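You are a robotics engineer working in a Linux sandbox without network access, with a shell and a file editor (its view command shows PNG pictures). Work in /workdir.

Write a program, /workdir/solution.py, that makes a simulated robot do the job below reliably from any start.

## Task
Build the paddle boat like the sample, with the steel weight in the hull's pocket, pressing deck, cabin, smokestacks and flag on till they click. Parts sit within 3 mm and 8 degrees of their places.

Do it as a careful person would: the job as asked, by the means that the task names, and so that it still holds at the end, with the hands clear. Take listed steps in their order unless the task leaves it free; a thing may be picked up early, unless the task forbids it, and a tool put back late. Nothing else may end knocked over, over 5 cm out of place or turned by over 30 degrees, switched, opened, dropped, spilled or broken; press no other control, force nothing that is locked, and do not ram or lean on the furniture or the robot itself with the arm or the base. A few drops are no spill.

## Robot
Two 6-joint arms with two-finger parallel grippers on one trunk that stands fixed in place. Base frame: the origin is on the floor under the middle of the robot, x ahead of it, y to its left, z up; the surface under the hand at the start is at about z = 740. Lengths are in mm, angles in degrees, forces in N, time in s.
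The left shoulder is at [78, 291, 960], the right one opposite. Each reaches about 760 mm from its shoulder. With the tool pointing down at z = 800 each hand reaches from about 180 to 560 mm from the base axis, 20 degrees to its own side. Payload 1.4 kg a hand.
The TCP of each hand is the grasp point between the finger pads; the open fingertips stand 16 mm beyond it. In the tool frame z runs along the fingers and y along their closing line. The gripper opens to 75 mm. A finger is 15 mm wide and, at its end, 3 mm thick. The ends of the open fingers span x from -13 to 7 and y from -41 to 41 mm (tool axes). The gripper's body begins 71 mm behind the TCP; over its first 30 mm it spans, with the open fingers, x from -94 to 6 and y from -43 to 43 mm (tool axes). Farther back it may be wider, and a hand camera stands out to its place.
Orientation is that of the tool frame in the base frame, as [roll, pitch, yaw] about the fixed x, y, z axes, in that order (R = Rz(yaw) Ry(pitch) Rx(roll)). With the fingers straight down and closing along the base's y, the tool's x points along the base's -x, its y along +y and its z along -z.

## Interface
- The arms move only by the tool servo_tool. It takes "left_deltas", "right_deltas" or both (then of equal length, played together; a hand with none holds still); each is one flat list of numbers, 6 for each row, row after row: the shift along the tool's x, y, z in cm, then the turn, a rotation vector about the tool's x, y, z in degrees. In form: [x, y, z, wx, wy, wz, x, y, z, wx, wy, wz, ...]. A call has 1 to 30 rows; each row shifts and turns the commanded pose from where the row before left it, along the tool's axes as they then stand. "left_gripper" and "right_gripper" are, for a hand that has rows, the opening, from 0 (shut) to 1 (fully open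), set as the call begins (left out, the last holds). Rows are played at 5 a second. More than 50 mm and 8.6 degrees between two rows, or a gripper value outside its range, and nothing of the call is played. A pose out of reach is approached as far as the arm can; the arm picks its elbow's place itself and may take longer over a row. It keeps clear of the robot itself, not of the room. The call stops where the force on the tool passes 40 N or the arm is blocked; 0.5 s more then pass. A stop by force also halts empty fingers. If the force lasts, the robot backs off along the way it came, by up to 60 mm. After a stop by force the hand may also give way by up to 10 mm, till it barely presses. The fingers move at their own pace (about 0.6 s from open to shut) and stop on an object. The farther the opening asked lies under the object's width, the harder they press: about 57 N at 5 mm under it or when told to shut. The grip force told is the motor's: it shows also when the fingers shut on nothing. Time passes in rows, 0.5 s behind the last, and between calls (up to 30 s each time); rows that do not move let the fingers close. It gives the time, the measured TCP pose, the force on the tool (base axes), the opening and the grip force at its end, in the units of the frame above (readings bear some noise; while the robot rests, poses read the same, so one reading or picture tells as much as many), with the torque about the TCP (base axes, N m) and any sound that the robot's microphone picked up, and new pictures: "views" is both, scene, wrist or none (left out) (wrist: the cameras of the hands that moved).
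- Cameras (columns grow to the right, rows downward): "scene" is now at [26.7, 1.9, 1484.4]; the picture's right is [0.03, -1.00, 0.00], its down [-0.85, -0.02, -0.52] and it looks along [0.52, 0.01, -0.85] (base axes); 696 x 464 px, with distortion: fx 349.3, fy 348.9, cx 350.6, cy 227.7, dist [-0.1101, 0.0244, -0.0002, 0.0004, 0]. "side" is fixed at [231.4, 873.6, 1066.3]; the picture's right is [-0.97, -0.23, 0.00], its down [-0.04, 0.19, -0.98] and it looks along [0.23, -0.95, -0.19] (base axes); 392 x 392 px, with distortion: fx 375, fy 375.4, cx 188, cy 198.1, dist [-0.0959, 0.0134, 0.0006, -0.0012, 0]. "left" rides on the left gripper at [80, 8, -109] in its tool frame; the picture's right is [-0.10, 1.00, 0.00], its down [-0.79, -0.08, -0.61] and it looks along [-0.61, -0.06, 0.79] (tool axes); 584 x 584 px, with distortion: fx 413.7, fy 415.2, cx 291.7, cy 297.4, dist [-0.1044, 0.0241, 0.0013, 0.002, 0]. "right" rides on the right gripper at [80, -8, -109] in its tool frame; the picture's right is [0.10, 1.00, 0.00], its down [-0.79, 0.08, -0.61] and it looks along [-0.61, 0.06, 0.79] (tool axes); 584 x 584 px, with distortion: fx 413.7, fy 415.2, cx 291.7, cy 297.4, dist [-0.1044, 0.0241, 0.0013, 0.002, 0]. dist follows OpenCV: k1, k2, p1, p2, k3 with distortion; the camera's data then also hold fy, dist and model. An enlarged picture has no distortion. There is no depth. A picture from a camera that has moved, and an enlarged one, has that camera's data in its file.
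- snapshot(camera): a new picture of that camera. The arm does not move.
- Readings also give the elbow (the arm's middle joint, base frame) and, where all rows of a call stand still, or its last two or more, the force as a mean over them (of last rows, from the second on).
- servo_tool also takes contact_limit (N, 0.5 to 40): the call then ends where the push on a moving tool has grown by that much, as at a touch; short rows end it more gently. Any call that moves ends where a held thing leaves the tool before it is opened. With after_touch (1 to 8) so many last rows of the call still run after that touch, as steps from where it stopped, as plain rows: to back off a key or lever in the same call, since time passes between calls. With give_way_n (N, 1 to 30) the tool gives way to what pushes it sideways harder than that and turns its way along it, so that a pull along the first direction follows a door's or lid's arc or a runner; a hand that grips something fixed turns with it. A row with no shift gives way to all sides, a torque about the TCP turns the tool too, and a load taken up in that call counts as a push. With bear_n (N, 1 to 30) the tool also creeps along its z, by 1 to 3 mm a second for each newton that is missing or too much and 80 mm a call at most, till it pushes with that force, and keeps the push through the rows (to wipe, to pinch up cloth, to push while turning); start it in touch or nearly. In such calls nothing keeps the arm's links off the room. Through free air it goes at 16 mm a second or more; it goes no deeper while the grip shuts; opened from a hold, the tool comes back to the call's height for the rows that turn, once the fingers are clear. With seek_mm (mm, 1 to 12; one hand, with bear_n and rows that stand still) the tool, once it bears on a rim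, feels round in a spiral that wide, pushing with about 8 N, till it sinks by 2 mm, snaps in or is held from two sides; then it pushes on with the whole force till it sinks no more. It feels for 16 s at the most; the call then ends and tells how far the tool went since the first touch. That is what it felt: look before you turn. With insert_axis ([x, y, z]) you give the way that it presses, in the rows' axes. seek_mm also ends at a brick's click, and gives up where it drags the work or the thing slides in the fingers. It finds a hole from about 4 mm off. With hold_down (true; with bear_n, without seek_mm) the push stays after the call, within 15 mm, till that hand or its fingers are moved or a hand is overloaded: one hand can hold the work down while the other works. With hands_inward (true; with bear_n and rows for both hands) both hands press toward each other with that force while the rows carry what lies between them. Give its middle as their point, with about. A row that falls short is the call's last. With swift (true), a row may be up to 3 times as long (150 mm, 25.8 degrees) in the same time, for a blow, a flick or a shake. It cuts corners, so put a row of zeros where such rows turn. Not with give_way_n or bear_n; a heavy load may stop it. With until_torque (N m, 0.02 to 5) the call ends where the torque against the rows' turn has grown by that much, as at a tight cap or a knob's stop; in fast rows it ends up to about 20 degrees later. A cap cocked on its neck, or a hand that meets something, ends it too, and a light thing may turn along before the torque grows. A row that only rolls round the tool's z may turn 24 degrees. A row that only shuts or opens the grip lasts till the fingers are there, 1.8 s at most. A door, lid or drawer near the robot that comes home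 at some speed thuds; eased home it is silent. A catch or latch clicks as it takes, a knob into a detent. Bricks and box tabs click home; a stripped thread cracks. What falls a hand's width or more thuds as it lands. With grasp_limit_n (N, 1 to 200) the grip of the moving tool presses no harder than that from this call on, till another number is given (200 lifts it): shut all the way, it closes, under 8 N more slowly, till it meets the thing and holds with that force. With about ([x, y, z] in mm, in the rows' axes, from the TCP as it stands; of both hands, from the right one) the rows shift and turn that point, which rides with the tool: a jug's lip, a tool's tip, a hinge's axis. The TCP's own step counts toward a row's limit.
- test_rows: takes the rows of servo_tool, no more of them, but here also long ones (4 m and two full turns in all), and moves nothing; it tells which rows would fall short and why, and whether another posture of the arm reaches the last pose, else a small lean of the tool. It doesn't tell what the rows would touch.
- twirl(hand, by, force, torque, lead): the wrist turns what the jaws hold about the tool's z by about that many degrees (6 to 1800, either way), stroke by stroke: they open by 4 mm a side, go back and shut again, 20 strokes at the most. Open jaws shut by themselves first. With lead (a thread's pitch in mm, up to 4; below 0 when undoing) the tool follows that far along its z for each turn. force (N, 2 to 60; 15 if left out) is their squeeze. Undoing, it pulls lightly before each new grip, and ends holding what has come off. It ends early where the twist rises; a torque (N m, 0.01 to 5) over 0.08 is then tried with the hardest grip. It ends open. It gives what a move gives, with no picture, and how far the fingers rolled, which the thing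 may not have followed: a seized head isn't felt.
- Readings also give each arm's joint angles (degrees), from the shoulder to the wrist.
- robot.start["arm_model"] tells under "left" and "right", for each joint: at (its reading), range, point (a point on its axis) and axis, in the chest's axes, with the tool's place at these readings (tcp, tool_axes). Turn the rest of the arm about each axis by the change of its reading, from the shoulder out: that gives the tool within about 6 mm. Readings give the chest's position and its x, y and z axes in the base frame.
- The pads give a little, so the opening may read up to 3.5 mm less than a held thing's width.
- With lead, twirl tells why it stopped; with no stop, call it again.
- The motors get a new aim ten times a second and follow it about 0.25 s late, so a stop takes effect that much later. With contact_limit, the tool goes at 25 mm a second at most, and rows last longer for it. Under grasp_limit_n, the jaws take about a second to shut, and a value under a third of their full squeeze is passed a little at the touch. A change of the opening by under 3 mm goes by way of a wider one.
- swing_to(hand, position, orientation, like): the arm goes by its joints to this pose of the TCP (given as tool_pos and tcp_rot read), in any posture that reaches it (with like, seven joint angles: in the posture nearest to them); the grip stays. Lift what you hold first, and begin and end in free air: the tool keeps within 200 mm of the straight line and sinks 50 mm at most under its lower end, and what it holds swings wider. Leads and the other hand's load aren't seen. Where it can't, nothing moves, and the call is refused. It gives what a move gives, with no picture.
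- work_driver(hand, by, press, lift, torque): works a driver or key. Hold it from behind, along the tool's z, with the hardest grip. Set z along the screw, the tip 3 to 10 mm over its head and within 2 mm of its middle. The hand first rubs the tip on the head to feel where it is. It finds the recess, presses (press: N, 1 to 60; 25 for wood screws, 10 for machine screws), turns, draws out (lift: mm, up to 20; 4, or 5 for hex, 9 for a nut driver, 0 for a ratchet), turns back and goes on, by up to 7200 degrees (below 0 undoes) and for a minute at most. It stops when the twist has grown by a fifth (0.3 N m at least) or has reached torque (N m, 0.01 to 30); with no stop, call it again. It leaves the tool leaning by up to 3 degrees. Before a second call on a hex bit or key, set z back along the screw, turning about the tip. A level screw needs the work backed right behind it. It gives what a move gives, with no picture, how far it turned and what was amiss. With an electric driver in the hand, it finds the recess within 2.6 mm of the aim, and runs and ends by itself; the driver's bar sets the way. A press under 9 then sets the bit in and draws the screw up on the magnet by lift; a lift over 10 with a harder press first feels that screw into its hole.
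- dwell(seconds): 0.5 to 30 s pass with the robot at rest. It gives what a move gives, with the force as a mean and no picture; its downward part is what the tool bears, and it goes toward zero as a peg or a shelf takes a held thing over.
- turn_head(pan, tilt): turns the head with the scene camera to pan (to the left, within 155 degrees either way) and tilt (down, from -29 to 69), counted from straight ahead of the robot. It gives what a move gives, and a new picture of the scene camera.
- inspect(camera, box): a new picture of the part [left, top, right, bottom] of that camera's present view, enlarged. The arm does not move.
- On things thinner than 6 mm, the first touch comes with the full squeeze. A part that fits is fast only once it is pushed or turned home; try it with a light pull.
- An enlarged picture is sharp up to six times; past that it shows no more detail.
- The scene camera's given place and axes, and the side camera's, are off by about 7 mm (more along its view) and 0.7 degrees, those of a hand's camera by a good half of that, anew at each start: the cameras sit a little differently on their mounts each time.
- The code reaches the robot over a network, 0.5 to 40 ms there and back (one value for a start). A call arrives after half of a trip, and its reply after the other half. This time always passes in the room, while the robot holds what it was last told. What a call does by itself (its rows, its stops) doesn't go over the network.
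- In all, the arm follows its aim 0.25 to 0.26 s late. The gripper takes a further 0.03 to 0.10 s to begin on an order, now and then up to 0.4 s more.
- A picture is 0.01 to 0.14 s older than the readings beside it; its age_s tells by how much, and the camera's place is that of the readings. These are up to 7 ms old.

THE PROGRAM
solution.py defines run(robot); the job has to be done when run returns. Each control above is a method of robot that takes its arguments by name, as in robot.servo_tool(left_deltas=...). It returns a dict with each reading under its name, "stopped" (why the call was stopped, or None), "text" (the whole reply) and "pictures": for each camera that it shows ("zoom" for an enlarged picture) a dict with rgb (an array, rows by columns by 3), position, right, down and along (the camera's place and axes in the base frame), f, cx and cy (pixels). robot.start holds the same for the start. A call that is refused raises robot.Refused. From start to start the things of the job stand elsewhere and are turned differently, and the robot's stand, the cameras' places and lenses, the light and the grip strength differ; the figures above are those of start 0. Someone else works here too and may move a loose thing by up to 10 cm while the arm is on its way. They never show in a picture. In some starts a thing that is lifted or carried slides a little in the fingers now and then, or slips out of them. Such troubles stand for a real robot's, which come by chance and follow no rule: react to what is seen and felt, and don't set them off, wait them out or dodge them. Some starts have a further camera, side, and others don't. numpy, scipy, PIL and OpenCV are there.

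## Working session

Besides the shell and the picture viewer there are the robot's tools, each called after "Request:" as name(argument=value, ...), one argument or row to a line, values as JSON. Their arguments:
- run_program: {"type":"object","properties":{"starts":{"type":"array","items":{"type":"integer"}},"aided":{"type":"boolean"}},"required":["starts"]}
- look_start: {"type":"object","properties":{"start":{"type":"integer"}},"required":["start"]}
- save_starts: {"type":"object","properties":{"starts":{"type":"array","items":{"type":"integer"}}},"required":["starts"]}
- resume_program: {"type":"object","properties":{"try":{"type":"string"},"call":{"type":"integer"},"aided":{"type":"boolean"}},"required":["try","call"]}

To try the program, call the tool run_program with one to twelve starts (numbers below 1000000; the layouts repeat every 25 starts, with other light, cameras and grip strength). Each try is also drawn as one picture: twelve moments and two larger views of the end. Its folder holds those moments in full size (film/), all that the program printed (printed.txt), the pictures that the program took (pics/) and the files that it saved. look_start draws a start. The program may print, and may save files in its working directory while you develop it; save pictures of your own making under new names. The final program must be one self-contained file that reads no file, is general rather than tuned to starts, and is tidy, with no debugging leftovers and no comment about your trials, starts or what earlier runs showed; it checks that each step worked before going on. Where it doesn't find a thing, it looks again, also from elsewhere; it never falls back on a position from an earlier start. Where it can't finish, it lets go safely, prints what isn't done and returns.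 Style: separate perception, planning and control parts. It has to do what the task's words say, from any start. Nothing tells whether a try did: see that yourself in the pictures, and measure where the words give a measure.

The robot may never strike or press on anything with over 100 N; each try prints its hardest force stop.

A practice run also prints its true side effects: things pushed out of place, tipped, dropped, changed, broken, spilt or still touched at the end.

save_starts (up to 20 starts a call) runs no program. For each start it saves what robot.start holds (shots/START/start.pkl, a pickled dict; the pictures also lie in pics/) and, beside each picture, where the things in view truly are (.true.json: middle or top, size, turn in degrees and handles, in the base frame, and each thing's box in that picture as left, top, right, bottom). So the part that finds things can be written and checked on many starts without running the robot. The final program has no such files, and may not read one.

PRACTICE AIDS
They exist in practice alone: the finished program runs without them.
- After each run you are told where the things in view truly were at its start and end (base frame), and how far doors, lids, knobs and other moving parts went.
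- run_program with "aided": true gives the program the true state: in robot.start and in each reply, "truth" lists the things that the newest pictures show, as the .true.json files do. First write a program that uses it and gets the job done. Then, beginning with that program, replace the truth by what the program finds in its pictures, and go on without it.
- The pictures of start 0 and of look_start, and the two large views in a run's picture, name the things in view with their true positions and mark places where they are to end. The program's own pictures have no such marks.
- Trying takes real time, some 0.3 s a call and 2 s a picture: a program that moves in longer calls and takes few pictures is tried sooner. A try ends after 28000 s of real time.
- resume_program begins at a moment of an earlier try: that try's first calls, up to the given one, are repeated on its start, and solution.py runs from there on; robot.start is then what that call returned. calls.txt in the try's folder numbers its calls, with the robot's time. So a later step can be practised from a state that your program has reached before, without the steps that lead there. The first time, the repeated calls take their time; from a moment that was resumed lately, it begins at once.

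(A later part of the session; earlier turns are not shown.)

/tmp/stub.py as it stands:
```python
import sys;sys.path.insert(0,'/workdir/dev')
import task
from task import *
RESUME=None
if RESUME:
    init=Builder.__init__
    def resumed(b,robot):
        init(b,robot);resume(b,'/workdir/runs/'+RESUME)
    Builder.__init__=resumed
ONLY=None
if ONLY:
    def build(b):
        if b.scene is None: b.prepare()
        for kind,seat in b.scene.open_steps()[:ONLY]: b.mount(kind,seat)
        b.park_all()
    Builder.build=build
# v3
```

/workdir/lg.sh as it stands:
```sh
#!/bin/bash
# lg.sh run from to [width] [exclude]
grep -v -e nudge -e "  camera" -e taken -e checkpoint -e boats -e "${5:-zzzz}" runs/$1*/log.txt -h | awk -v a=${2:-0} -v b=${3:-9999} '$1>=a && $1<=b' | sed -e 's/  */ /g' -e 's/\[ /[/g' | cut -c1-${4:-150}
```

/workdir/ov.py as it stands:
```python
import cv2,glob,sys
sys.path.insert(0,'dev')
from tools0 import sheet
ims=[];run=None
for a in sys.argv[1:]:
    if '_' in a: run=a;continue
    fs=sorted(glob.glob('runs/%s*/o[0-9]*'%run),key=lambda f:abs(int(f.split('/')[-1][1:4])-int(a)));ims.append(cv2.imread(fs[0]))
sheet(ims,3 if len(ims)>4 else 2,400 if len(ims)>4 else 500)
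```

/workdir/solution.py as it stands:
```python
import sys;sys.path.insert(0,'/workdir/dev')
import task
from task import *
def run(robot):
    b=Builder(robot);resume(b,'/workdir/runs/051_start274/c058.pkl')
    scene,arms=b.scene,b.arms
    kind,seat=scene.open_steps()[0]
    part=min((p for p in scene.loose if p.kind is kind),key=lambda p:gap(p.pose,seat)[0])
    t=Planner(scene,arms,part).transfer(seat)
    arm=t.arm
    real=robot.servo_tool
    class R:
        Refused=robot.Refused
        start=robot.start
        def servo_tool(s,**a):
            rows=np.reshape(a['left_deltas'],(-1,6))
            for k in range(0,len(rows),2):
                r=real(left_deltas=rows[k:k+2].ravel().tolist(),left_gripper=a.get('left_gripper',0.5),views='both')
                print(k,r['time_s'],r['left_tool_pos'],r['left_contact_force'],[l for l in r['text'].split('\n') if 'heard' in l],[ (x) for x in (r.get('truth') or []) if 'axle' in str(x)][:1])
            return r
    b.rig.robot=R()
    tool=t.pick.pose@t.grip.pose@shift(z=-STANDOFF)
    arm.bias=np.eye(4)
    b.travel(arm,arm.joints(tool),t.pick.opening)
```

View /workdir/v/a.png

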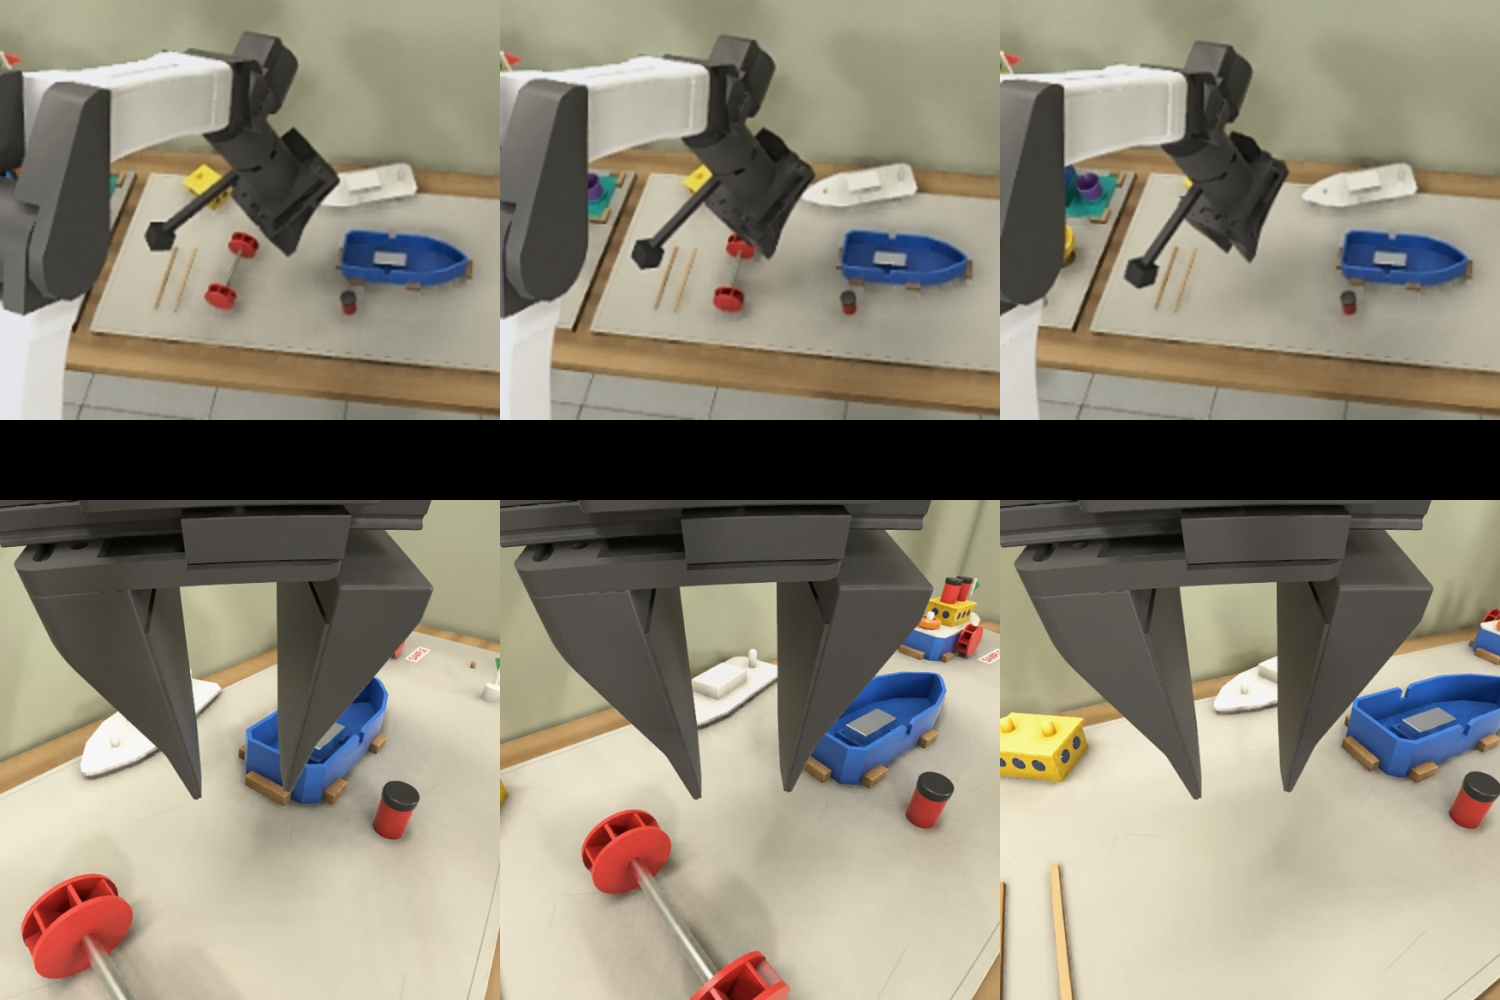

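```bash
cd /workdir; cp /tmp/stub.py solution.py; ./lg.sh 051_start277 185 380 190 "route" | head -120
```

```text
186 283 placed 0.45 False [-0. 0.2 -0.1 -0.1 0. 0. ]
186 283 sight smokestack 0.71 [-0. -0. -0. -0. 0.1 -0. ] [70.5 46.1]
186 283 sunk 0.80 [0. 0.] [0.4 -0.1 5.2 -0.5 -0.5 -0.6] [-1.9 -0.8 1.7]
187 284 >> heard: snap
187 284 lowered [0.2 -0.4 0. -0.1 0.2 -0.1] [3. 0. 0.7]
189 285 placed 0.47 False [0.1 -0.1 -0.3 0. 0. -0. ]
189 285 sight smokestack 0.75 [-0. -0. -0. -0. 0.1 -0. ] [73.6 48.8]
199 293 head 0.76
199 293 at seat smokestack 0.00 [-0. -0. -0.]
199 293 found flag 0.75 [77. 73.5 23.5] lean 0 up 1.0
201 298 placed 0.77 False [0.2 0.2 0.5 -0.1 0. -0. ]
203 304 placed 0.65 False [1.5 -1.4 0.5 0.3 0.1 -0. ]
205 310 placed 0.63 False [0.5 -0.1 -0.1 0.1 0. 0.1]
207 313 placed 0.60 False [1.5 -0. 1.6 0.2 0.1 0. ]
209 319 placed 0.69 False [0.4 -1.2 0.3 0.2 0.2 0. ]
209 319 search None smokestack 0.56 [310.9 -15.1 13.5]
210 319 placed 0.79 False [0.4 -1.2 0.4 0.2 0.2 0. ]
210 319 sight smokestack 0.86 [-0. 0.5 -0. 0.2 -0.1 0.8] [83.5 88.8]
210 319 PLAN smokestack right 0.06 final True w 19 43.00 43.00 [310.8 -14.6 13.5] tilt [0.3 0. ]
212 323 placed 0.00 False [0. 0. 0. 0. 0. 0.]
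212 323 sight smokestack 0.53 [1.5 1.6 0. 0.1 0.1 1.1] [52.1]
214 325 placed 0.00 False [-0. 0. 0. -0. -0. 0.]
214 325 sight smokestack 0.45 [0.2 0.2 0.1 0. -0.2 0.2] [43.9]
215 325 placed 0.67 False [1. -1. 0. 0.3 0.2 -0. ]
215 325 SETBACK Setback('the smokestack is not where it was') 
224 337 head 0.76
224 337 at seat smokestack 0.00 [-0. -0. -0.]
224 337 found flag 0.75 [77. 73.4 23.5] lean 0 up 1.0
226 342 placed 0.73 False [-0.3 0.3 0.1 -0.1 -0.1 -0.1]
228 348 placed 0.65 False [1.3 -0.3 0.1 0.2 -0.1 -0.2]
230 354 placed 0.67 False [0.7 0. -0.1 0. 0. 0.1]
232 357 placed 0.60 False [0.7 0.5 1. 0.1 0. -0.1]
234 363 placed 0.67 False [0.2 -0.3 0. 0.1 -0. -0. ]
234 363 search None smokestack 0.57 [310.9 -15.1 13.5]
235 363 placed 0.80 False [0. -0.3 0.1 0. 0. -0. ]
235 363 sight smokestack 0.83 [0. 0.5 0. 0.2 -0.1 0.2] [80.5 88.2]
235 363 PLAN smokestack right 0.46 final True w 19 43.00 43.00 [311. -14.6 13.5] tilt [0.3 0. ]
237 368 placed 0.00 False [0. 0. 0. 0. 0. 0.]
237 368 sight smokestack 0.53 [1.2 1.3 0. -0. -0. 3.8] [52.7]
239 369 placed 0.00 False [-0. 0. 0. -0. -0. -0.]
239 369 sight smokestack 0.43 [0.2 0.1 0.1 0. -0.1 0.3] [43.]
240 369 placed 0.61 False [0.9 -0.9 -0.1 0.2 0.1 -0.1]
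240 369 SETBACK Setback('the smokestack is not where it was') 
249 382 head 0.76
249 382 at seat smokestack 0.00 [-0. -0. -0.]
249 382 found flag 0.75 [77. 73.5 23.5] lean 0 up 1.0
251 386 placed 0.75 False [-0.2 0.2 0.3 -0.1 -0. -0.1]
253 392 placed 0.64 False [1.2 -0.1 0.1 0.2 -0.1 -0.3]
255 398 placed 0.64 False [0.5 0. -0.4 -0. -0. 0.1]
257 402 placed 0.61 False [0.5 0.5 1. 0.1 -0. -0.1]
259 407 placed 0.66 False [0.2 -0.1 -0. -0. -0. -0.1]
259 407 search None smokestack 0.54 [310.9 -15. 13.5]
260 407 placed 0.80 False [0.1 -0.4 0. 0.1 0. -0. ]
260 407 sight smokestack 0.85 [-0. 0.4 0. 0.2 0. 0.3] [82.4 89. ]
260 407 PLAN smokestack right 0.86 final True w 19 43.00 43.00 [310.9 -14.7 13.5] tilt [0.2 0. ]
262 412 placed 0.00 False [0. 0. 0. 0. 0. 0.]
262 412 sight smokestack 0.62 [1.1 1.1 -0.1 0.3 0. -1.2] [60.9]
264 414 placed 0.54 False [-0.1 -0.4 0. 0.1 -0. -0. ]
264 414 sight smokestack 0.42 [0.5 -0.6 -0.1 -0. -0.1 -1.3] [41.6 100. ]
265 414 placed 0.68 False [1. -0.7 -0.1 0.2 0.1 -0.1]
265 414 SETBACK Setback('the smokestack is not where it was') 
274 426 head 0.76
274 426 at seat smokestack 0.00 [-0. -0. 0.]
274 426 found flag 0.75 [77. 73.5 23.5] lean 0 up 1.0
276 431 placed 0.78 False [-0.3 0.1 0.3 -0.1 -0. -0. ]
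278 437 placed 0.65 False [1. -0. 0.3 0.2 -0.1 -0.2]
280 443 placed 0.64 False [0.9 0.2 -0.1 -0. 0.1 0. ]
282 446 placed 0.60 False [0.2 0.4 0.9 0.2 -0. -0.1]
284 452 placed 0.66 False [0.2 -0. -0. -0. 0. -0. ]
284 452 search None smokestack 0.54 [310.9 -15. 13.5]
285 452 placed 0.82 False [0.2 0. 0. -0.1 0. -0. ]
285 452 sight smokestack 0.85 [-0.1 0.4 0. 0.2 -0. 2.3] [83. 89.8]
285 452 PLAN smokestack right 1.26 final True w 19 43.00 43.00 [310.8 -14.7 13.5] tilt [0.2 0. ]
287 456 placed 0.00 False [0. 0. 0. 0. 0. 0.]
287 456 sight smokestack 0.51 [1.4 1.2 0. 0. 0. -0.2] [50.9]
289 458 placed 0.54 False [-0.2 -0.6 -0. 0.1 -0. -0. ]
289 458 sight smokestack 0.40 [0.1 -0.8 -0. 0.1 0. 0.6] [40. 100.]
290 458 placed 0.66 False [0.8 -0.7 0.1 0.2 0.1 -0.1]
290 458 SETBACK Setback('the smokestack is not where it was') 
299 470 head 0.76
299 470 at seat smokestack 0.00 [-0. -0. -0.]
299 470 found flag 0.75 [77. 73.5 23.5] lean 0 up 1.0
301 475 placed 0.76 False [-0.3 0.2 0.2 -0.1 -0.1 -0.1]
303 481 placed 0.64 False [0.9 -0.2 0.1 0.2 -0.1 -0.2]
305 487 placed 0.64 False [1.3 0.4 0.1 -0. 0.2 0. ]
307 491 placed 0.62 False [0.4 0.3 0.8 0.2 0. -0.1]
309 496 placed 0.68 False [0. -0.1 -0. -0. -0. -0. ]
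309 496 search None smokestack 0.55 [310.9 -15.1 13.5]
310 496 placed 0.80 False [-0. 0. 0. -0. -0. 0.]
310 496 sight smokestack 0.84 [-0. 0.5 -0. 0.3 -0.2 1.1] [81.5 88.5]
310 496 PLAN smokestack right 1.66 final True w 19 43.00 43.00 [310.8 -14.6 13.4] tilt [0.4 0. ]
312 501 placed 0.00 False [0. 0. 0. 0. 0. 0.]
312 501 sight smokestack 0.49 [1.2 1.1 0.2 0.2 0.1 5. ] [47.9]
314 503 placed 0.54 False [-0.2 -0.3 -0.1 0.1 -0. -0. ]
314 503 sight smokestack 0.39 [0.2 -0.8 -0. 0. 0.1 0.7] [38.4 100. ]
315 503 placed 0.66 False [0.7 -0.5 -0.1 0.2 0.1 -0.1]
315 503 SETBACK Setback('the smokestack is not where it was') 
324 514 head 0.76
324 514 at seat smokestack 0.00 [-0. -0. -0.]
324 514 found flag 0.75 [77. 73.5 23.5] lean 0 up 1.0
326 518 placed 0.77 False [-0.3 0.2 0.4 -0.1 -0.1 -0.1]
328 525 placed 0.63 False [0.8 -0.1 0.2 0.2 -0.1 -0.2]
330 531 placed 0.65 False [0.7 0. -0.3 -0. 0. 0.1]
332 534 placed 0.59 False [0.2 0.4 1. 0.2 0. -0.1]
334 540 placed 0.68 False [-0. -0.1 -0. 0. -0. -0. ]
334 540 search None smokestack 0.54 [310.9 -15. 13.5]
335 540 placed 0.83 False [-0.1 0. 0. -0. -0. 0. ]
335 540 sight smokestack 0.88 [-0. 0.5 0. 0.2 -0. 1.5] [85.5 92.1]
335 540 PLAN smokestack right 2.06 final True w 19 43.00 43.00 [310.9 -14.6 13.5] tilt [0.2 0. ]
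337 545 placed 0.00 False [0. 0. 0. 0. 0. 0.]
337 545 sight smokestack 0.60 [0.8 0.9 0.1 0.1 -0. 4.4] [58.5]
339 546 placed 0.54 False [-0.2 -0.4 -0.1 0.1 -0. -0. ]
339 546 sight smokestack 0.39 [0.4 -0.7 -0. -0. 0. -0.2] [38.9 100. ]
340 546 placed 0.58 False [0.7 -0.6 0. 0.2 0.1 -0.1]
340 546 SETBACK Setback('the smokestack is not where it was') 
349 559 head 0.76
349 559 at seat smokestack 0.00 [-0. -0. -0.]
349 559 found flag 0.75 [77. 73.5 23.5] lean 0 up 1.0
351 563 placed 0.76 False [-0.2 0.3 0.1 -0.1 -0.1 -0.1]
353 569 placed 0.62 False [0.9 -0.2 0.3 0.2 -0.1 -0.2]
```

```bash
cd /workdir; python ov.py 051_start277 212 214 264 12; cat dev/eyes.py
```

```text
from see import *
from arm import *

SEARCH_ORDER = (CABIN, AXLE, STACK, RING, FLAG, DECK, WEIGHT)
HEAD_TILT = 57.0
FAINT, CLOSE_SURE, HELD_SURE = 0.4, 0.48, 0.36     # scores of a fit: worth a closer look, and good enough
HIDDEN = 0.6                                # the hidden share of a part from which on it can't be fitted
AXLE_NEARER = 0.7                           # how much nearer than it is the axle looks to the head
HELD = (3.0, 0.7, 3.0, 2.0, 8.0, 2.0)       # how a part may lie between the pads, in the tool's axes
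UNMOVED = (0.3, 0.3, 0.3, 0.5, 1.0, 0.5)    # how it may lie if it has not slid since the last look
SEATED = (1.0, 2.0, 0.4, 1.0, 2.0, 1.5)     # how it may lie in a loose fit
SET_DOWN = (2.0, 2.0, 1.2, 4.0, 4.0, 6.0)   # how a part may lie just after it was let go


def table_points(step):
    x, y = np.meshgrid(np.arange(TABLE[0], TABLE[1] - 20, step), np.arange(TABLE[2], TABLE[3] + 1, step))
    return np.c_[x.ravel(), y.ravel(), np.zeros(x.size)]


def corners_of(kind, pose, margin=0.0):
    low, high = kind.shape.low - margin, kind.shape.high + margin
    return apply(pose, [(x, y, z) for x in (low[0], high[0]) for y in (low[1], high[1]) for z in (low[2], high[2])])


def best_fit(finder, part, spread, carrier=()):
    """Fits a part and the camera, starting from where the part was and, if need be, from around there."""
    kind, camera = part.kind, finder.picture.chain[0]
    starts = [(part.pose, np.zeros(6))]
    if carrier:
        starts += [(part.pose, (0, 0, 0, 0, angle, 0)) for angle in (-15, 15)]
    elif not part.plain:
        view = unit(camera.M[:3, 3] - part.middle)
        starts += [(pose, np.zeros(6)) for pose in propped(kind, part.pose) if (pose @ inverse(part.pose))[:3, 2] @ view > 0.25]
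    starts += [(part.pose, aside) for aside in 6.0 * np.vstack([np.eye(3, 6), -np.eye(3, 6)])]
    first, tries = camera.M, []
    for guess, aside in starts:
        camera.M = first
        tries.append((finder.fit(kind, guess, spread, carrier, aside), camera.M, camera.covariance, finder.matches))
        if tries[-1][0].score > (0.62 if part.plain and not carrier else kind.plain):
            break
    seen, camera.M, camera.covariance, finder.matches = max(tries, key=lambda fit: fit[0].score)
    return seen


def outline_support(matches):
    """The share of all the matched outlines that the picture bears out; little outline counts as little support."""
    lengths = np.array([match.lengths[match.outline].sum() for match in matches])
    return lengths @ [match.support() for match in matches] / (lengths.sum() + 60.0)


class Eyes:
    """Takes the pictures, and from them keeps the scene and the arms' models true. It moves no arm."""

    def __init__(self, rig):
        self.rig, self.scene = rig, None
        self.lenses = rig.robot.start["pictures"]
        self.white = {}
        self.unseen = table_points(20.0)

    def head_view(self, pan):
        return self.rig.call("turn_head", pan=float(pan), tilt=HEAD_TILT)["pictures"]["scene"]

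    def find_hull(self):
        """The robot's base in the hull's frame, roughly."""
        for pan in (0, -40, 40):
            data = self.head_view(pan)
            for hull in Finder(Picture(data, white=whiteness(data["rgb"])), [], BOARD_HEIGHT).find(EMPTY_HULL):
                return inverse(hull.pose)
        raise Setback("the hull is not in sight")

    def head_picture(self, base, boat):
        """A sharp picture of the whole bench, placed by the boats, with the base that follows from it."""
        x, y, _ = inverse(base)[:3, 3]
        lens = self.head_view(np.degrees(np.arctan2(y, x)))
        points = np.vstack([table_points(20.0) + [0, 0, z] for z in (TABLE_TOP, 40.0)])
        pixels = lens_pixels(lens, apply(inverse(base @ reported_pose(lens)), points))
        size = np.array(lens["rgb"].shape[1::-1])
        tile, low, high = size // 4, np.maximum(pixels.min(0), 0), np.minimum(pixels.max(0), size)
        counts = np.ceil((high - low - 10) / (tile - 10)).astype(int)
        tiles = []
        for left in np.linspace(low[0], high[0] - tile[0], counts[0]):
            for top in np.linspace(low[1], high[1] - tile[1], counts[1]):
                corner = np.maximum([left, top], 0).astype(int)
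                if ((pixels > corner) & (pixels < corner + tile)).all(1).sum() > 5:
                    tiles.append(self.rig.call("inspect", camera="scene", box=np.r_[corner, corner + tile].tolist())["pictures"]["zoom"])
        picture, base, support = place_head(mosaic(tiles), base, boat)
        log("head", support)  # dev
        if support < 0.4:
            raise Setback("the boat does not look as it should")
        return picture, base

    def survey(self):
        """Finds the loose parts with the head camera. The arms must be parked."""
        if self.scene is None:
            picture, base = self.head_picture(self.find_hull(), HULL)
            self.scene = Scene(base)
        else:
            picture, _ = self.head_picture(self.scene.base, self.scene.boat)
        scene = self.scene
        earlier, scene.loose = scene.loose, []
        robot = scene.robot_body({hand: arm.q for hand, arm in self.rig.arms.items()})
        finder = Finder(picture, scene.bodies() + [robot])
        for kind in SEARCH_ORDER:
            scene.loose += finder.find(kind, scene.lacking(kind))
        for kind, seat in scene.open_steps()[:1]:
            if scene.lacking(kind):
                seen = finder.fit(kind, seat, SET_DOWN)
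                log("at seat", kind.name, seen.score, seen.pose[:3, 3] - seat[:3, 3])  # dev
                scene.loose += [seen] if seen.score > kind.sure else []
        points = table_points(20.0)
        pixels = picture.project(points)
        self.unseen = points[~picture.inside(pixels) | (cast(picture, scene.bodies()[:2] + [robot], pixels)[2] >= 0)]
        for part in earlier:
            if scene.lacking(part.kind) and all(np.linalg.norm(part.middle - other.middle) > 17 for other in scene.loose):
                scene.loose.append(part)
        log_survey(picture, scene)  # dev

    def review(self):
        """Looks at the boat with the head. A part that a later step has shifted in its loose fit counts as loose again."""
        scene = self.scene
        picture, _ = self.head_picture(scene.base, scene.boat)
        for kind, seat in BUILD_ORDER:
            if kind in (AXLE, RING):
                part = next(part for part in scene.built if part.kind is kind)
                scene.set_built(other for other in scene.built if other is not part)
                finder = Finder(picture, scene.bodies())
                seen = finder.fit(kind, part.pose, SEATED)
                if kind is AXLE:
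                    seen.pose = shift(*AXLE_NEARER * unit(scene.base[:3, 3] * [-1, -1, 0])) @ seen.pose
                log("REVIEW", kind.name, seen.score, seen.pose[:3, 3] - seat[:3, 3])  # dev
                log_picture("review", picture, finder.matches, False)  # dev
                if seen.score > HELD_SURE and np.hypot(*seat_error(kind, seen.pose, seat)[:2]) < 2.1:
                    scene.set_built(scene.built + [part])
                else:
                    scene.loose.append(seen)

    def hand_bodies(self, arm, camera, matched=False):
        tool = [camera, inverse(arm.model.mount)]
        return ([Body(shape, tool + [shift(y=side * arm.opening / 2)], matched) for side, shape in FINGERS.items()]
                + [Body(CARRIAGE, tool, False)])

    def hand_picture(self, arm, focus=None):
        """A picture from a hand's camera, enlarged on some points or whole, and that camera's pose to be fitted."""
        expected, covariance, _ = arm.model.expect(arm.angles)
        camera = Pose(expected, covariance)
        camera.M = arm.bias @ expected
        lens = self.lenses[arm.hand]
        if focus is None:
            data = self.rig.call("snapshot", camera=arm.hand)["pictures"][arm.hand]
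        else:
            size = lens["rgb"].shape[0]
            pixels = np.clip(lens_pixels(lens, apply(inverse(camera.M), focus)), 0, size)
            half = np.clip(np.ptp(pixels, axis=0).max() / 2, size / 7, size / 2)
            middle = np.clip((pixels.min(0) + pixels.max(0)) / 2, half, size - half)
            corner = (middle - half).astype(int)
            data = self.rig.call("inspect", camera=arm.hand, box=np.r_[corner, corner + int(2 * half)].tolist())["pictures"]["zoom"]
        white = self.white.setdefault(arm.hand, whiteness(data["rgb"]))
        dump_view(data, arm, self, camera)  # dev
        return Picture(data, [camera], white), camera

    def accept(self, arm, camera):
        """Takes a fitted camera as the truth of where the hand is."""
        log("  camera", untwist(inverse(camera.prior) @ camera.M))  # dev
        arm.model.learn(arm.angles, camera.M, camera.covariance)
        arm.bias = camera.M @ inverse(arm.model.expect(arm.angles)[0])

    def fit_mount(self, arm, picture):
        """Finds how the camera sits on the hand, from the open fingers in its picture."""
        mount = Pose(arm.model.rated_mount, [2.5, 2.5, 4.0, 0.3, 0.3, 0.3])
        chain, picture.chain = picture.chain, [mount]
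        matches = align([picture], [Body(shape, [shift(y=side * arm.opening / 2)]) for side, shape in FINGERS.items()]
                        + [Body(CARRIAGE, [UPRIGHT], False)], (25.0, 15.0, 8.0, 5.0))
        log("mount", untwist(inverse(mount.prior) @ mount.M), np.array([100 * m.support(2.5) for m in matches]))  # dev
        log_picture("mount", picture, matches)  # dev
        arm.model.rated_mount, picture.chain = mount.M, chain

    def sight_boats(self, arm, first=False):
        """Learns where the hand is from the boats in its picture; tells whether they were seen well."""
        picture, camera = self.hand_picture(arm)
        if first:
            self.fit_mount(arm, picture)
            camera = Pose(*arm.model.expect(arm.angles)[:2])
            picture.chain = [camera]
        bodies, hand = self.scene.bodies(matched=True), self.hand_bodies(arm, camera)
        recentre(picture, camera, bodies[:2], hand)
        matches = align([picture], bodies + hand, (20.0, 12.0, 7.0, 4.0, 3.0))
        support = outline_support(matches)
        log("boats", support)  # dev
        log_picture("boats", picture, matches)  # dev
        if support > 0.55:
            self.accept(arm, camera)
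        return support > 0.55

    def place_camera(self, arm, picture, screens):
        """Fits a hand's camera to the boats, with some bodies in the way; returns the boats as bodies.

        Where they do not show as expected, the arm's model is doubted and they are sought farther off."""
        camera, boats = picture.chain[0], self.scene.bodies(matched=True)[:2]
        start, reaches = camera.M, scale_at(picture, arm.tool[:3, 3]) * np.array([7.0, 4.0, 2.0, 1.0])
        matches = align([picture], boats + screens, reaches[2:], 250)
        best = (outline_support(matches), camera.M, camera.information, arm.model)
        doubted = arm.model.doubted()
        for by_colour in (False, True):
            if matches and best[0] < 0.65:
                camera.M, camera.information = start, np.linalg.inv(doubted.expect(arm.angles)[1])
                if by_colour:
                    recentre(picture, camera, boats, screens)
                support = outline_support(align([picture], boats + screens, reaches, 250))
                if support > max(best[0] + 0.12, 0.45):
                    best = (support, camera.M, camera.information, doubted)
        log("  placed", best[0], best[3] is doubted, untwist(inverse(start) @ best[1]))  # dev
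        support, camera.M, camera.information, arm.model = best
        return self.scene.bodies(matched=support > 0.25)[:2]

    def finder(self, arm, focus, part):
        """A finder for one part, loose or held, in an enlarged picture from a hand's camera."""
        picture, camera = self.hand_picture(arm, focus)
        others = self.scene.bodies(part)[2:] + self.hand_bodies(arm, camera)
        own = Body(part.kind.shape, [camera, inverse(arm.model.mount), part.pose], False) if part is arm.held else part.body()
        return Finder(picture, self.place_camera(arm, picture, others + [own]) + others)

    def sight(self, arm, part, spread=None):
        """Fits a part that is not in the hand, starting from where it was; tells whether it is there.

        One that the boat hides is taken to be there."""
        finder = self.finder(arm, corners_of(part.kind, part.pose, 14.0 if spread is None else 25.0), part)
        if self.scene.hidden(part, arm.eye) > HIDDEN:
            return self.take(arm, finder, part, Part(part.kind, part.pose, 1.0), CLOSE_SURE)
        return self.take(arm, finder, part, best_fit(finder, part, spread), CLOSE_SURE)

    def sight_held(self, arm, seat):
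        """Fits the part in the hand, together with the boat under it; tells whether it is there."""
        part, kind = arm.held, arm.held.kind
        placed = Part(kind, arm.tool @ part.pose)
        finder = self.finder(arm, np.vstack([corners_of(kind, placed.pose, 8.0), corners_of(kind, seat, 24.0)]), part)
        camera = finder.picture.chain[0]
        carrier = [camera, inverse(arm.model.mount)]
        guess = Part(kind, shift(*-part.felt) @ part.pose, 1.0)
        if self.scene.hidden(placed, arm.eye) > HIDDEN / 2:
            seen = guess
        elif not part.score:
            seen = best_fit(finder, guess, HELD, carrier)
        else:
            seen = finder.fit(kind, guess.pose, UNMOVED, carrier)
            if seen.score < part.score - 0.15 or np.any(np.array(gap(seen.pose, guess.pose)) > (0.4, 1.2)):
                slid = best_fit(finder, guess, HELD, carrier)
                seen = slid if slid.score > seen.score + 0.05 else seen
        return self.take(arm, finder, part, Part(kind, shift(*part.felt) @ seen.pose, seen.score), HELD_SURE)

    def spot_taken(self, arm, rest):
        """Whether something coloured shows on the board where the held part is to be laid."""
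        corners = corners_of(arm.held.kind, rest, 10.0)
        picture, camera = self.hand_picture(arm, corners)
        x, y = np.meshgrid(*[np.arange(column.min(), column.max(), 2.0) for column in corners.T[:2]])
        points = np.stack([x, y, 0 * x], -1)
        pixels = picture.project(points)
        known = self.scene.bodies() + self.hand_bodies(arm, camera) + [Body(arm.held.kind.shape, [arm.tool @ arm.held.pose])]
        bare = (cast(picture, known, pixels.reshape(-1, 2))[2] < 0).reshape(x.shape) & picture.inside(pixels) & within(BOARD, points)
        coloured = np.max([likeness(picture.sample(pixels), colour) for colour in (RED, ORANGE, YELLOW, GREEN)], axis=0) > 0.5
        log("spot", bare.sum(), (bare & coloured).sum())  # dev
        log_picture("spot", picture, [])  # dev
        return cv2.erode(np.uint8(bare & coloured), np.ones((5, 5), np.uint8), borderValue=0).any()

    def take(self, arm, finder, part, seen, least):
        """Takes a sighting as the truth about a part and the hand, if it is good enough."""
        log("sight", part.kind.name, seen.score, untwist(inverse(part.pose) @ seen.pose), np.array([100 * m.support() for m in finder.matches]))  # dev
        log_picture(part.kind.name, finder.picture, finder.matches)  # dev
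        if seen.score > least:
            part.pose, part.score = unspun(part.kind, seen.pose, part.pose), seen.score
            part.plain |= seen.score > part.kind.plain
            self.accept(arm, finder.picture.chain[0])
        return seen.score > least

    def search(self, arm, kind, lost=None):
        """Looks for a part of a kind in the whole of a hand's picture; enters it in the scene if a closer look agrees."""
        picture, camera = self.hand_picture(arm)
        if lost in self.scene.loose:
            self.scene.loose.remove(lost)
        self.place_camera(arm, picture, self.scene.bodies()[2:] + self.hand_bodies(arm, camera))
        picture.chain = [camera.M]
        bodies = self.scene.bodies() + self.hand_bodies(arm, camera.M)
        log_picture("search", picture, [])  # dev
        for level in (None,) + self.scene.levels() * bool(picture.inside(picture.project(HULL.centre))):
            spread = level and LEANING
            for part in Finder(picture, bodies, level).find(kind, 2, FAINT, spread):
                log("search", level, kind.name, part.score, part.middle)  # dev
                if level is None or box_gap(part.middle[:2], HULL.low[:2], HULL.high[:2]) < 5.0:
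                    finder = self.finder(arm, corners_of(kind, part.pose, 14.0), part)
                    if self.take(arm, finder, part, best_fit(finder, part, spread), kind.sure):
                        return self.scene.loose.append(part)
```

View /workdir/v/a.png

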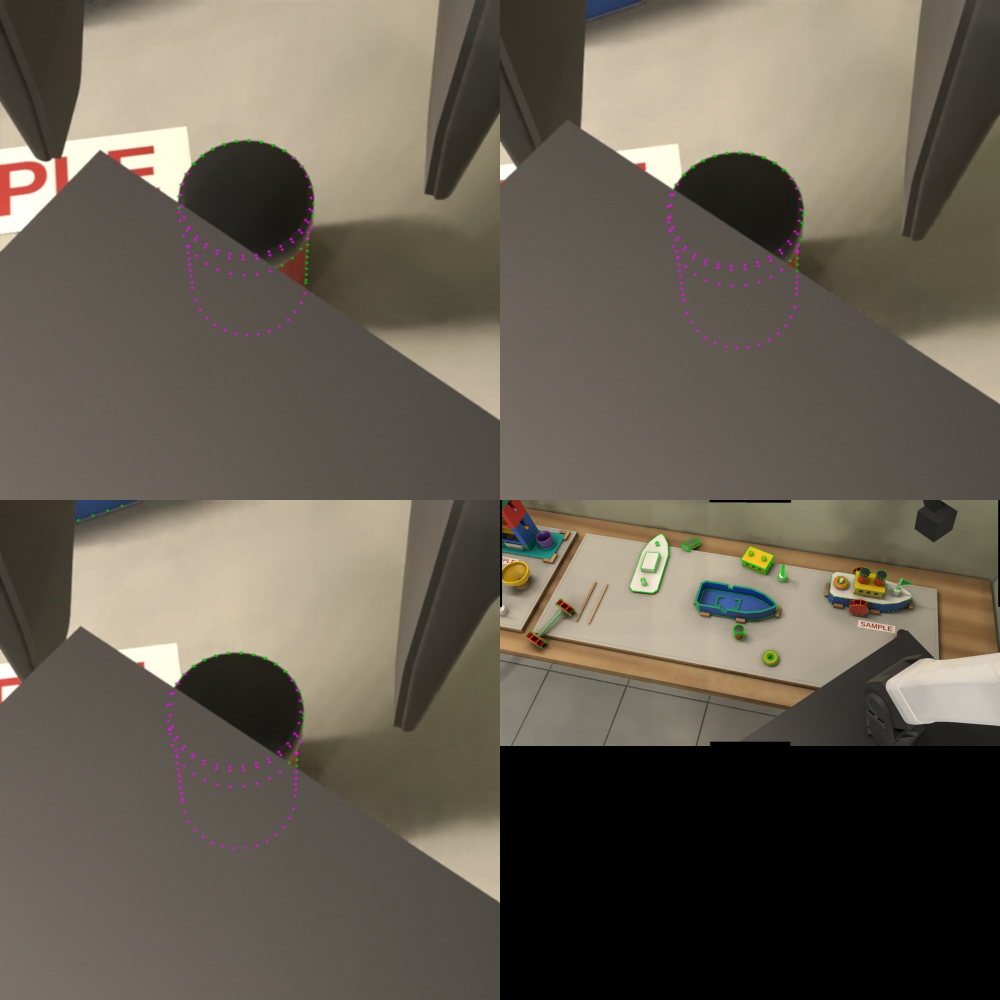

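```bash
cd /workdir; cat dev/scene.py; ./lg.sh 051_start277 353 400 190; ./lg.sh 051_start288 240 330 170 route | grep -v placed | head -50
```

```text
from fit import *
from models import *
from kin import *


def within(box, points, margin=0.0):
    x, y = points[..., 0], points[..., 1]
    return (x > box[0] - margin) & (x < box[1] + margin) & (y > box[2] - margin) & (y < box[3] + margin)


def ground(points, margin=0.0):
    """Height of the board or the table under each point."""
    return np.where(within(BOARD, points, margin), 0.0, TABLE_TOP)


def off_board(point):
    """The direction that leads off the board at the edge nearest to a point."""
    x, y, _ = point
    return np.array([(-1, 0, 0), (1, 0, 0), (0, -1, 0), (0, 1, 0)])[np.argmax([BOARD[0] - x, x - BOARD[1], BOARD[2] - y, y - BOARD[3]])]


def nearest_twin(kind, pose, seat):
    return min((seat @ twin for twin in kind.twins), key=lambda twin: gap(pose, twin)[1])


def seat_error(kind, pose, seat):
    """How a part lies off its seat: sideways and upward in mm, and the angle."""
    def off_axis(axis):
        return np.degrees(np.arccos(min(1.0, abs(pose[:3, axis] @ seat[:3, axis]))))

    angle = gap(pose, nearest_twin(kind, pose, seat))[1] if kind.axis is None else off_axis(kind.axis)
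    if kind is WEIGHT:
        angle = max(off_axis(0), angle / 2)     # its roll is seen only half as well
    return np.linalg.norm(pose[:2, 3] - seat[:2, 3]), pose[2, 3] - seat[2, 3], angle


def unspun(kind, pose, like):
    """A part's pose; if the part is round, turned about its axis to lie like another."""
    return pose if kind.axis is None else pose @ turn(kind.axis, untwist(inverse(pose) @ like)[3 + kind.axis])


def along_sight(pose, eye, rise):
    """The shift along the line of sight that makes a pose rise by that much."""
    ray = pose[:3, 3] - eye
    return ray * rise / ray[2]


def laid(pose, rest):
    """A pose brought to the height and the level of a rest."""
    miss = offset(rest, pose)
    return frame(turn(2, miss[5])[:3, :3] @ rest[:3, :3], rest[:3, 3] + [*miss[:2], 0])


def started(part, seat):
    """Whether a part lies in the fit of a seat, so that it need not be lifted."""
    aside, above, angle = seat_error(part.kind, part.pose, seat)
    if part.kind is FLAG:
        angle = FLAG.lean(part.pose)    # it can still be turned on its peg
    depth = min(part.kind.lead - part.kind.bite, 10.0 if part.kind.clicks else 3.0)
    return part.kind is not WEIGHT and aside < (4.5 if part.kind is AXLE else 2.2) and above < depth and angle < 5.0


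class Part:
    def __init__(self, kind, pose, score=0.0):
        self.kind, self.pose, self.score = kind, pose, score
        self.plain = False          # whether a hand's camera has had a plain view of it
        self.felt = np.zeros(3)     # what touch has added to its seen place in the hand

    @property
    def middle(self):
        return apply(self.pose, self.kind.shape.centre)

    def body(self):
        return Body(self.kind.shape, [self.pose], matched=False)


class Scene:
    """What is known of the bench: the robot's base in the hull's frame, the loose parts and the boat so far."""

    def __init__(self, base):
        self.base, self.loose, self.built = base, [], []
        self.boat = HULL

    def set_built(self, parts):
        self.built = sorted(parts, key=lambda part: [kind for kind, _ in BUILD_ORDER].index(part.kind))
        self.boat = merged([(HULL, UPRIGHT)] + [(part.kind.shape, part.pose, part.kind.clicks) for part in self.built])

    def loosen(self, seated):
        """Makes the boat's part in a seat count as loose again; returns that seat."""
        self.set_built(part for part in self.built if gap(part.pose, seated.pose)[0] > 1.0)
        self.loose.append(Part(seated.kind, seated.pose))
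        return seated.pose

    def open_steps(self):
        return [(kind, seat) for kind, seat in BUILD_ORDER
                if not any(part.kind is kind and gap(part.pose, seat)[0] < 8.0 for part in self.built)]

    def clicks(self):
        return sum(part.kind.clicks for part in self.built)

    def levels(self):
        """The heights on the boat at which a dropped part can come to lie."""
        kinds = [part.kind for part in self.built]
        return (DECK_TOP, ROOF_TOP if CABIN in kinds else DECK_TOP + 11.7) if DECK in kinds else (5.0, HULL.high[2])

    def lacking(self, kind):
        """How many parts of a kind are not accounted for."""
        return sum(k is kind for k, _ in BUILD_ORDER) - sum(part.kind is kind for part in self.loose + self.built)

    def bodies(self, without=None, matched=False):
        """All that can show in a picture; the two boats can serve to place the camera."""
        return ([Body(self.boat, [UPRIGHT], matched), Body(SAMPLE_BOAT, [UPRIGHT], matched), Body(FITTINGS, [UPRIGHT], False)]
                + [part.body() for part in self.loose if part is not without])

    def hidden(self, part, eye):
        """The share of a part that the boat hides from an eye."""
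        sights = apply(part.pose, part.kind.shape.skin[::25]) - eye
        return np.mean(self.boat.cast(eye, unit(sights))[0] < np.linalg.norm(sights, axis=1) - 12.0)

    def robot_body(self, joints):
        """The robot's stand and arms, as far as they hide the bench from the head."""
        shape = Shape()
        shape.slab(rectangle(*STAND[:4]), *STAND[4:], GREY)
        cube = np.array([(x, y, z) for x in (-1, 1) for y in (-1, 1) for z in (-1, 1)])
        for hand, q in joints.items():
            balls = [middle + 0.65 * radius * cube for middle, radius in zip(*arm_balls(hand, q))]
            for a, b in zip(balls, balls[1:]):
                shape.solid(np.vstack([a, b]), GREY)
        return Body(shape.done(), [self.base], matched=False)


def resting(shape, M, level=None):
    """The poses in which a shape with this turn and middle can lie: flat, or leaning over the board's edge."""
    middle = apply(M, shape.centre)
    if level is not None:
        return [shift(z=level - apply(M, shape.vertices)[:, 2].min()) @ M]
    skin = apply(M, shape.skin[::1 + len(shape.skin) // 1500]) - middle
    low = skin[skin[:, 2] < skin[:, 2].min() + 2.5]
    on_board = within(BOARD, low + middle)
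    poses = []
    if within(BOARD, middle + low.mean(0), 4.0):
        poses += resting(shape, M, 0.0)
    if not within(BOARD, low + middle, -6.0).any():
        poses += resting(shape, M, TABLE_TOP)
    if on_board.all() or not on_board.any():
        return poses or resting(shape, M, TABLE_TOP)
    outward = off_board(middle + low[~on_board].mean(0))
    if (low[on_board] @ outward).max() < 12:
        axis = np.cross([0, 0, 1], outward)
        for angle in np.arange(4, 46, 2):
            R = rotvec(np.radians(angle) * axis)
            points = skin @ R.T + middle
            floor = ground(points)
            rise = floor - points[:, 2]
            if floor[rise.argmax()] < 0:
                poses.append(frame(R, middle + [0, 0, rise.max()]) @ shift(*-middle) @ M)
                break
    return poses or resting(shape, M, TABLE_TOP)


def propped(kind, M):
    """Other poses in which a part that reaches over the board's edge could lean on it."""
    points = apply(M, kind.shape.vertices)
    if within(BOARD, points).all() or not within(BOARD, points, 12.0).any():
        return []
    outward = off_board(points.mean(0))
    foot = points[np.argmax(points @ (outward - [0, 0, 0.5]))]
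    return [shift(*foot[:2], TABLE_TOP) @ frame(rotvec(np.radians(angle) * np.cross([0, 0, 1], outward))) @ shift(*-foot) @ M
            for angle in ((-10, 10) if kind.lean(M) > 5.0 else (12, 24))]
353 569 placed 0.62 False [0.9 -0.2 0.3 0.2 -0.1 -0.2]
353 569 route 2 32.00
355 575 placed 0.66 False [0.6 0.1 -0.2 -0. 0. 0.1]
355 575 route 1 32.00
357 579 placed 0.58 False [0.2 0.5 0.9 0.1 0. -0.1]
357 579 route 3 32.00
359 584 placed 0.67 False [0.1 -0.1 -0. -0. -0. -0. ]
359 584 search None smokestack 0.52 [311. -15. 13.5]
360 584 placed 0.82 False [0.1 -0.4 0. 0.1 0. -0. ]
360 584 sight smokestack 0.86 [-0.1 0.4 0. 0.2 0. 0.7] [83.1 91.5]
360 584 PLAN smokestack right 2.46 final True w 19 43.00 43.00 [310.8 -14.7 13.5] tilt [0.3 0. ]
360 584 route 2 12.00
362 589 placed 0.00 False [0. 0. 0. 0. 0. 0.]
362 589 sight smokestack 0.60 [1. 0.9 -0.1 0.1 0.1 -2.5] [57.9]
364 591 placed 0.00 False [-0. -0. 0. -0. -0. 0.]
364 591 sight smokestack 0.49 [0.2 0.2 -0. 0. -0.1 -1.1] [48.5]
372 600 gripped 17.60 19
373 602 SETBACK Setback('there is no free way') 
374 606 SETBACK Setback('there is no free way') 
375 610 SETBACK Setback('there is no free way') 
376 614 route 3 12.00
380 625 placed 0.00 False [0. 0. 0. 0. 0. 0.]
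380 625 sight smokestack 0.58 [0.2 -0.3 0.2 -1.1 1.4 -0. ] [56.3]
384 631 placed 0.00 False [0. -0. 0. 0. 0. 0.]
384 631 sight smokestack 0.51 [-1.2 0.2 -0. 0. 0.2 -1.3] [47.7]
384 631 STOPPED Traceback (most recent call last):
384 631 route 1 32.00
247 396 search None smokestack 0.79 [308.9 -127.6 13.4]
248 396 sight smokestack 0.84 [-0.1 -0.6 -0. -0.5 0.1 2.4] [82.2]
248 396 PLAN smokestack right 0.15 final True w 19 43.00 43.00 [308.9 -128.1 13.4] tilt [0.6 0. ]
250 403 sight smokestack 0.22 [0.1 1.9 0.1 0. -0. 0.3] [20.2]
251 403 SETBACK Setback('the smokestack is not where it was') 
259 410 head 0.86
259 410 at seat smokestack 0.00 [-0.1 0. 0. ]
259 410 found flag 0.78 [210.6 -130.8 23.4] lean 0 up 1.0
288 477 search 30.00 smokestack 0.50 [-436. -95. 38.6]
288 477 search 54.00 smokestack 0.41 [-432.4 -137.8 61.9]
299 497 search None smokestack 0.76 [309.1 -126.8 13.4]
300 497 sight smokestack 0.82 [0.2 0.1 -0. -0.3 0.1 1.1] [80.8]
300 497 PLAN smokestack right 0.49 final True w 19 43.00 43.00 [309.3 -126.6 13.4] tilt [0.5 0. ]
302 504 sight smokestack 0.14 [0. 0.6 0. 0. -0. 1. ] [12.2]
303 504 SETBACK Setback('the smokestack is not where it was') 
311 512 head 0.86
311 512 at seat smokestack 0.00 [-0.1 0. 0. ]
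311 512 found flag 0.78 [210.6 -130.8 23.4] lean 0 up 1.0
```

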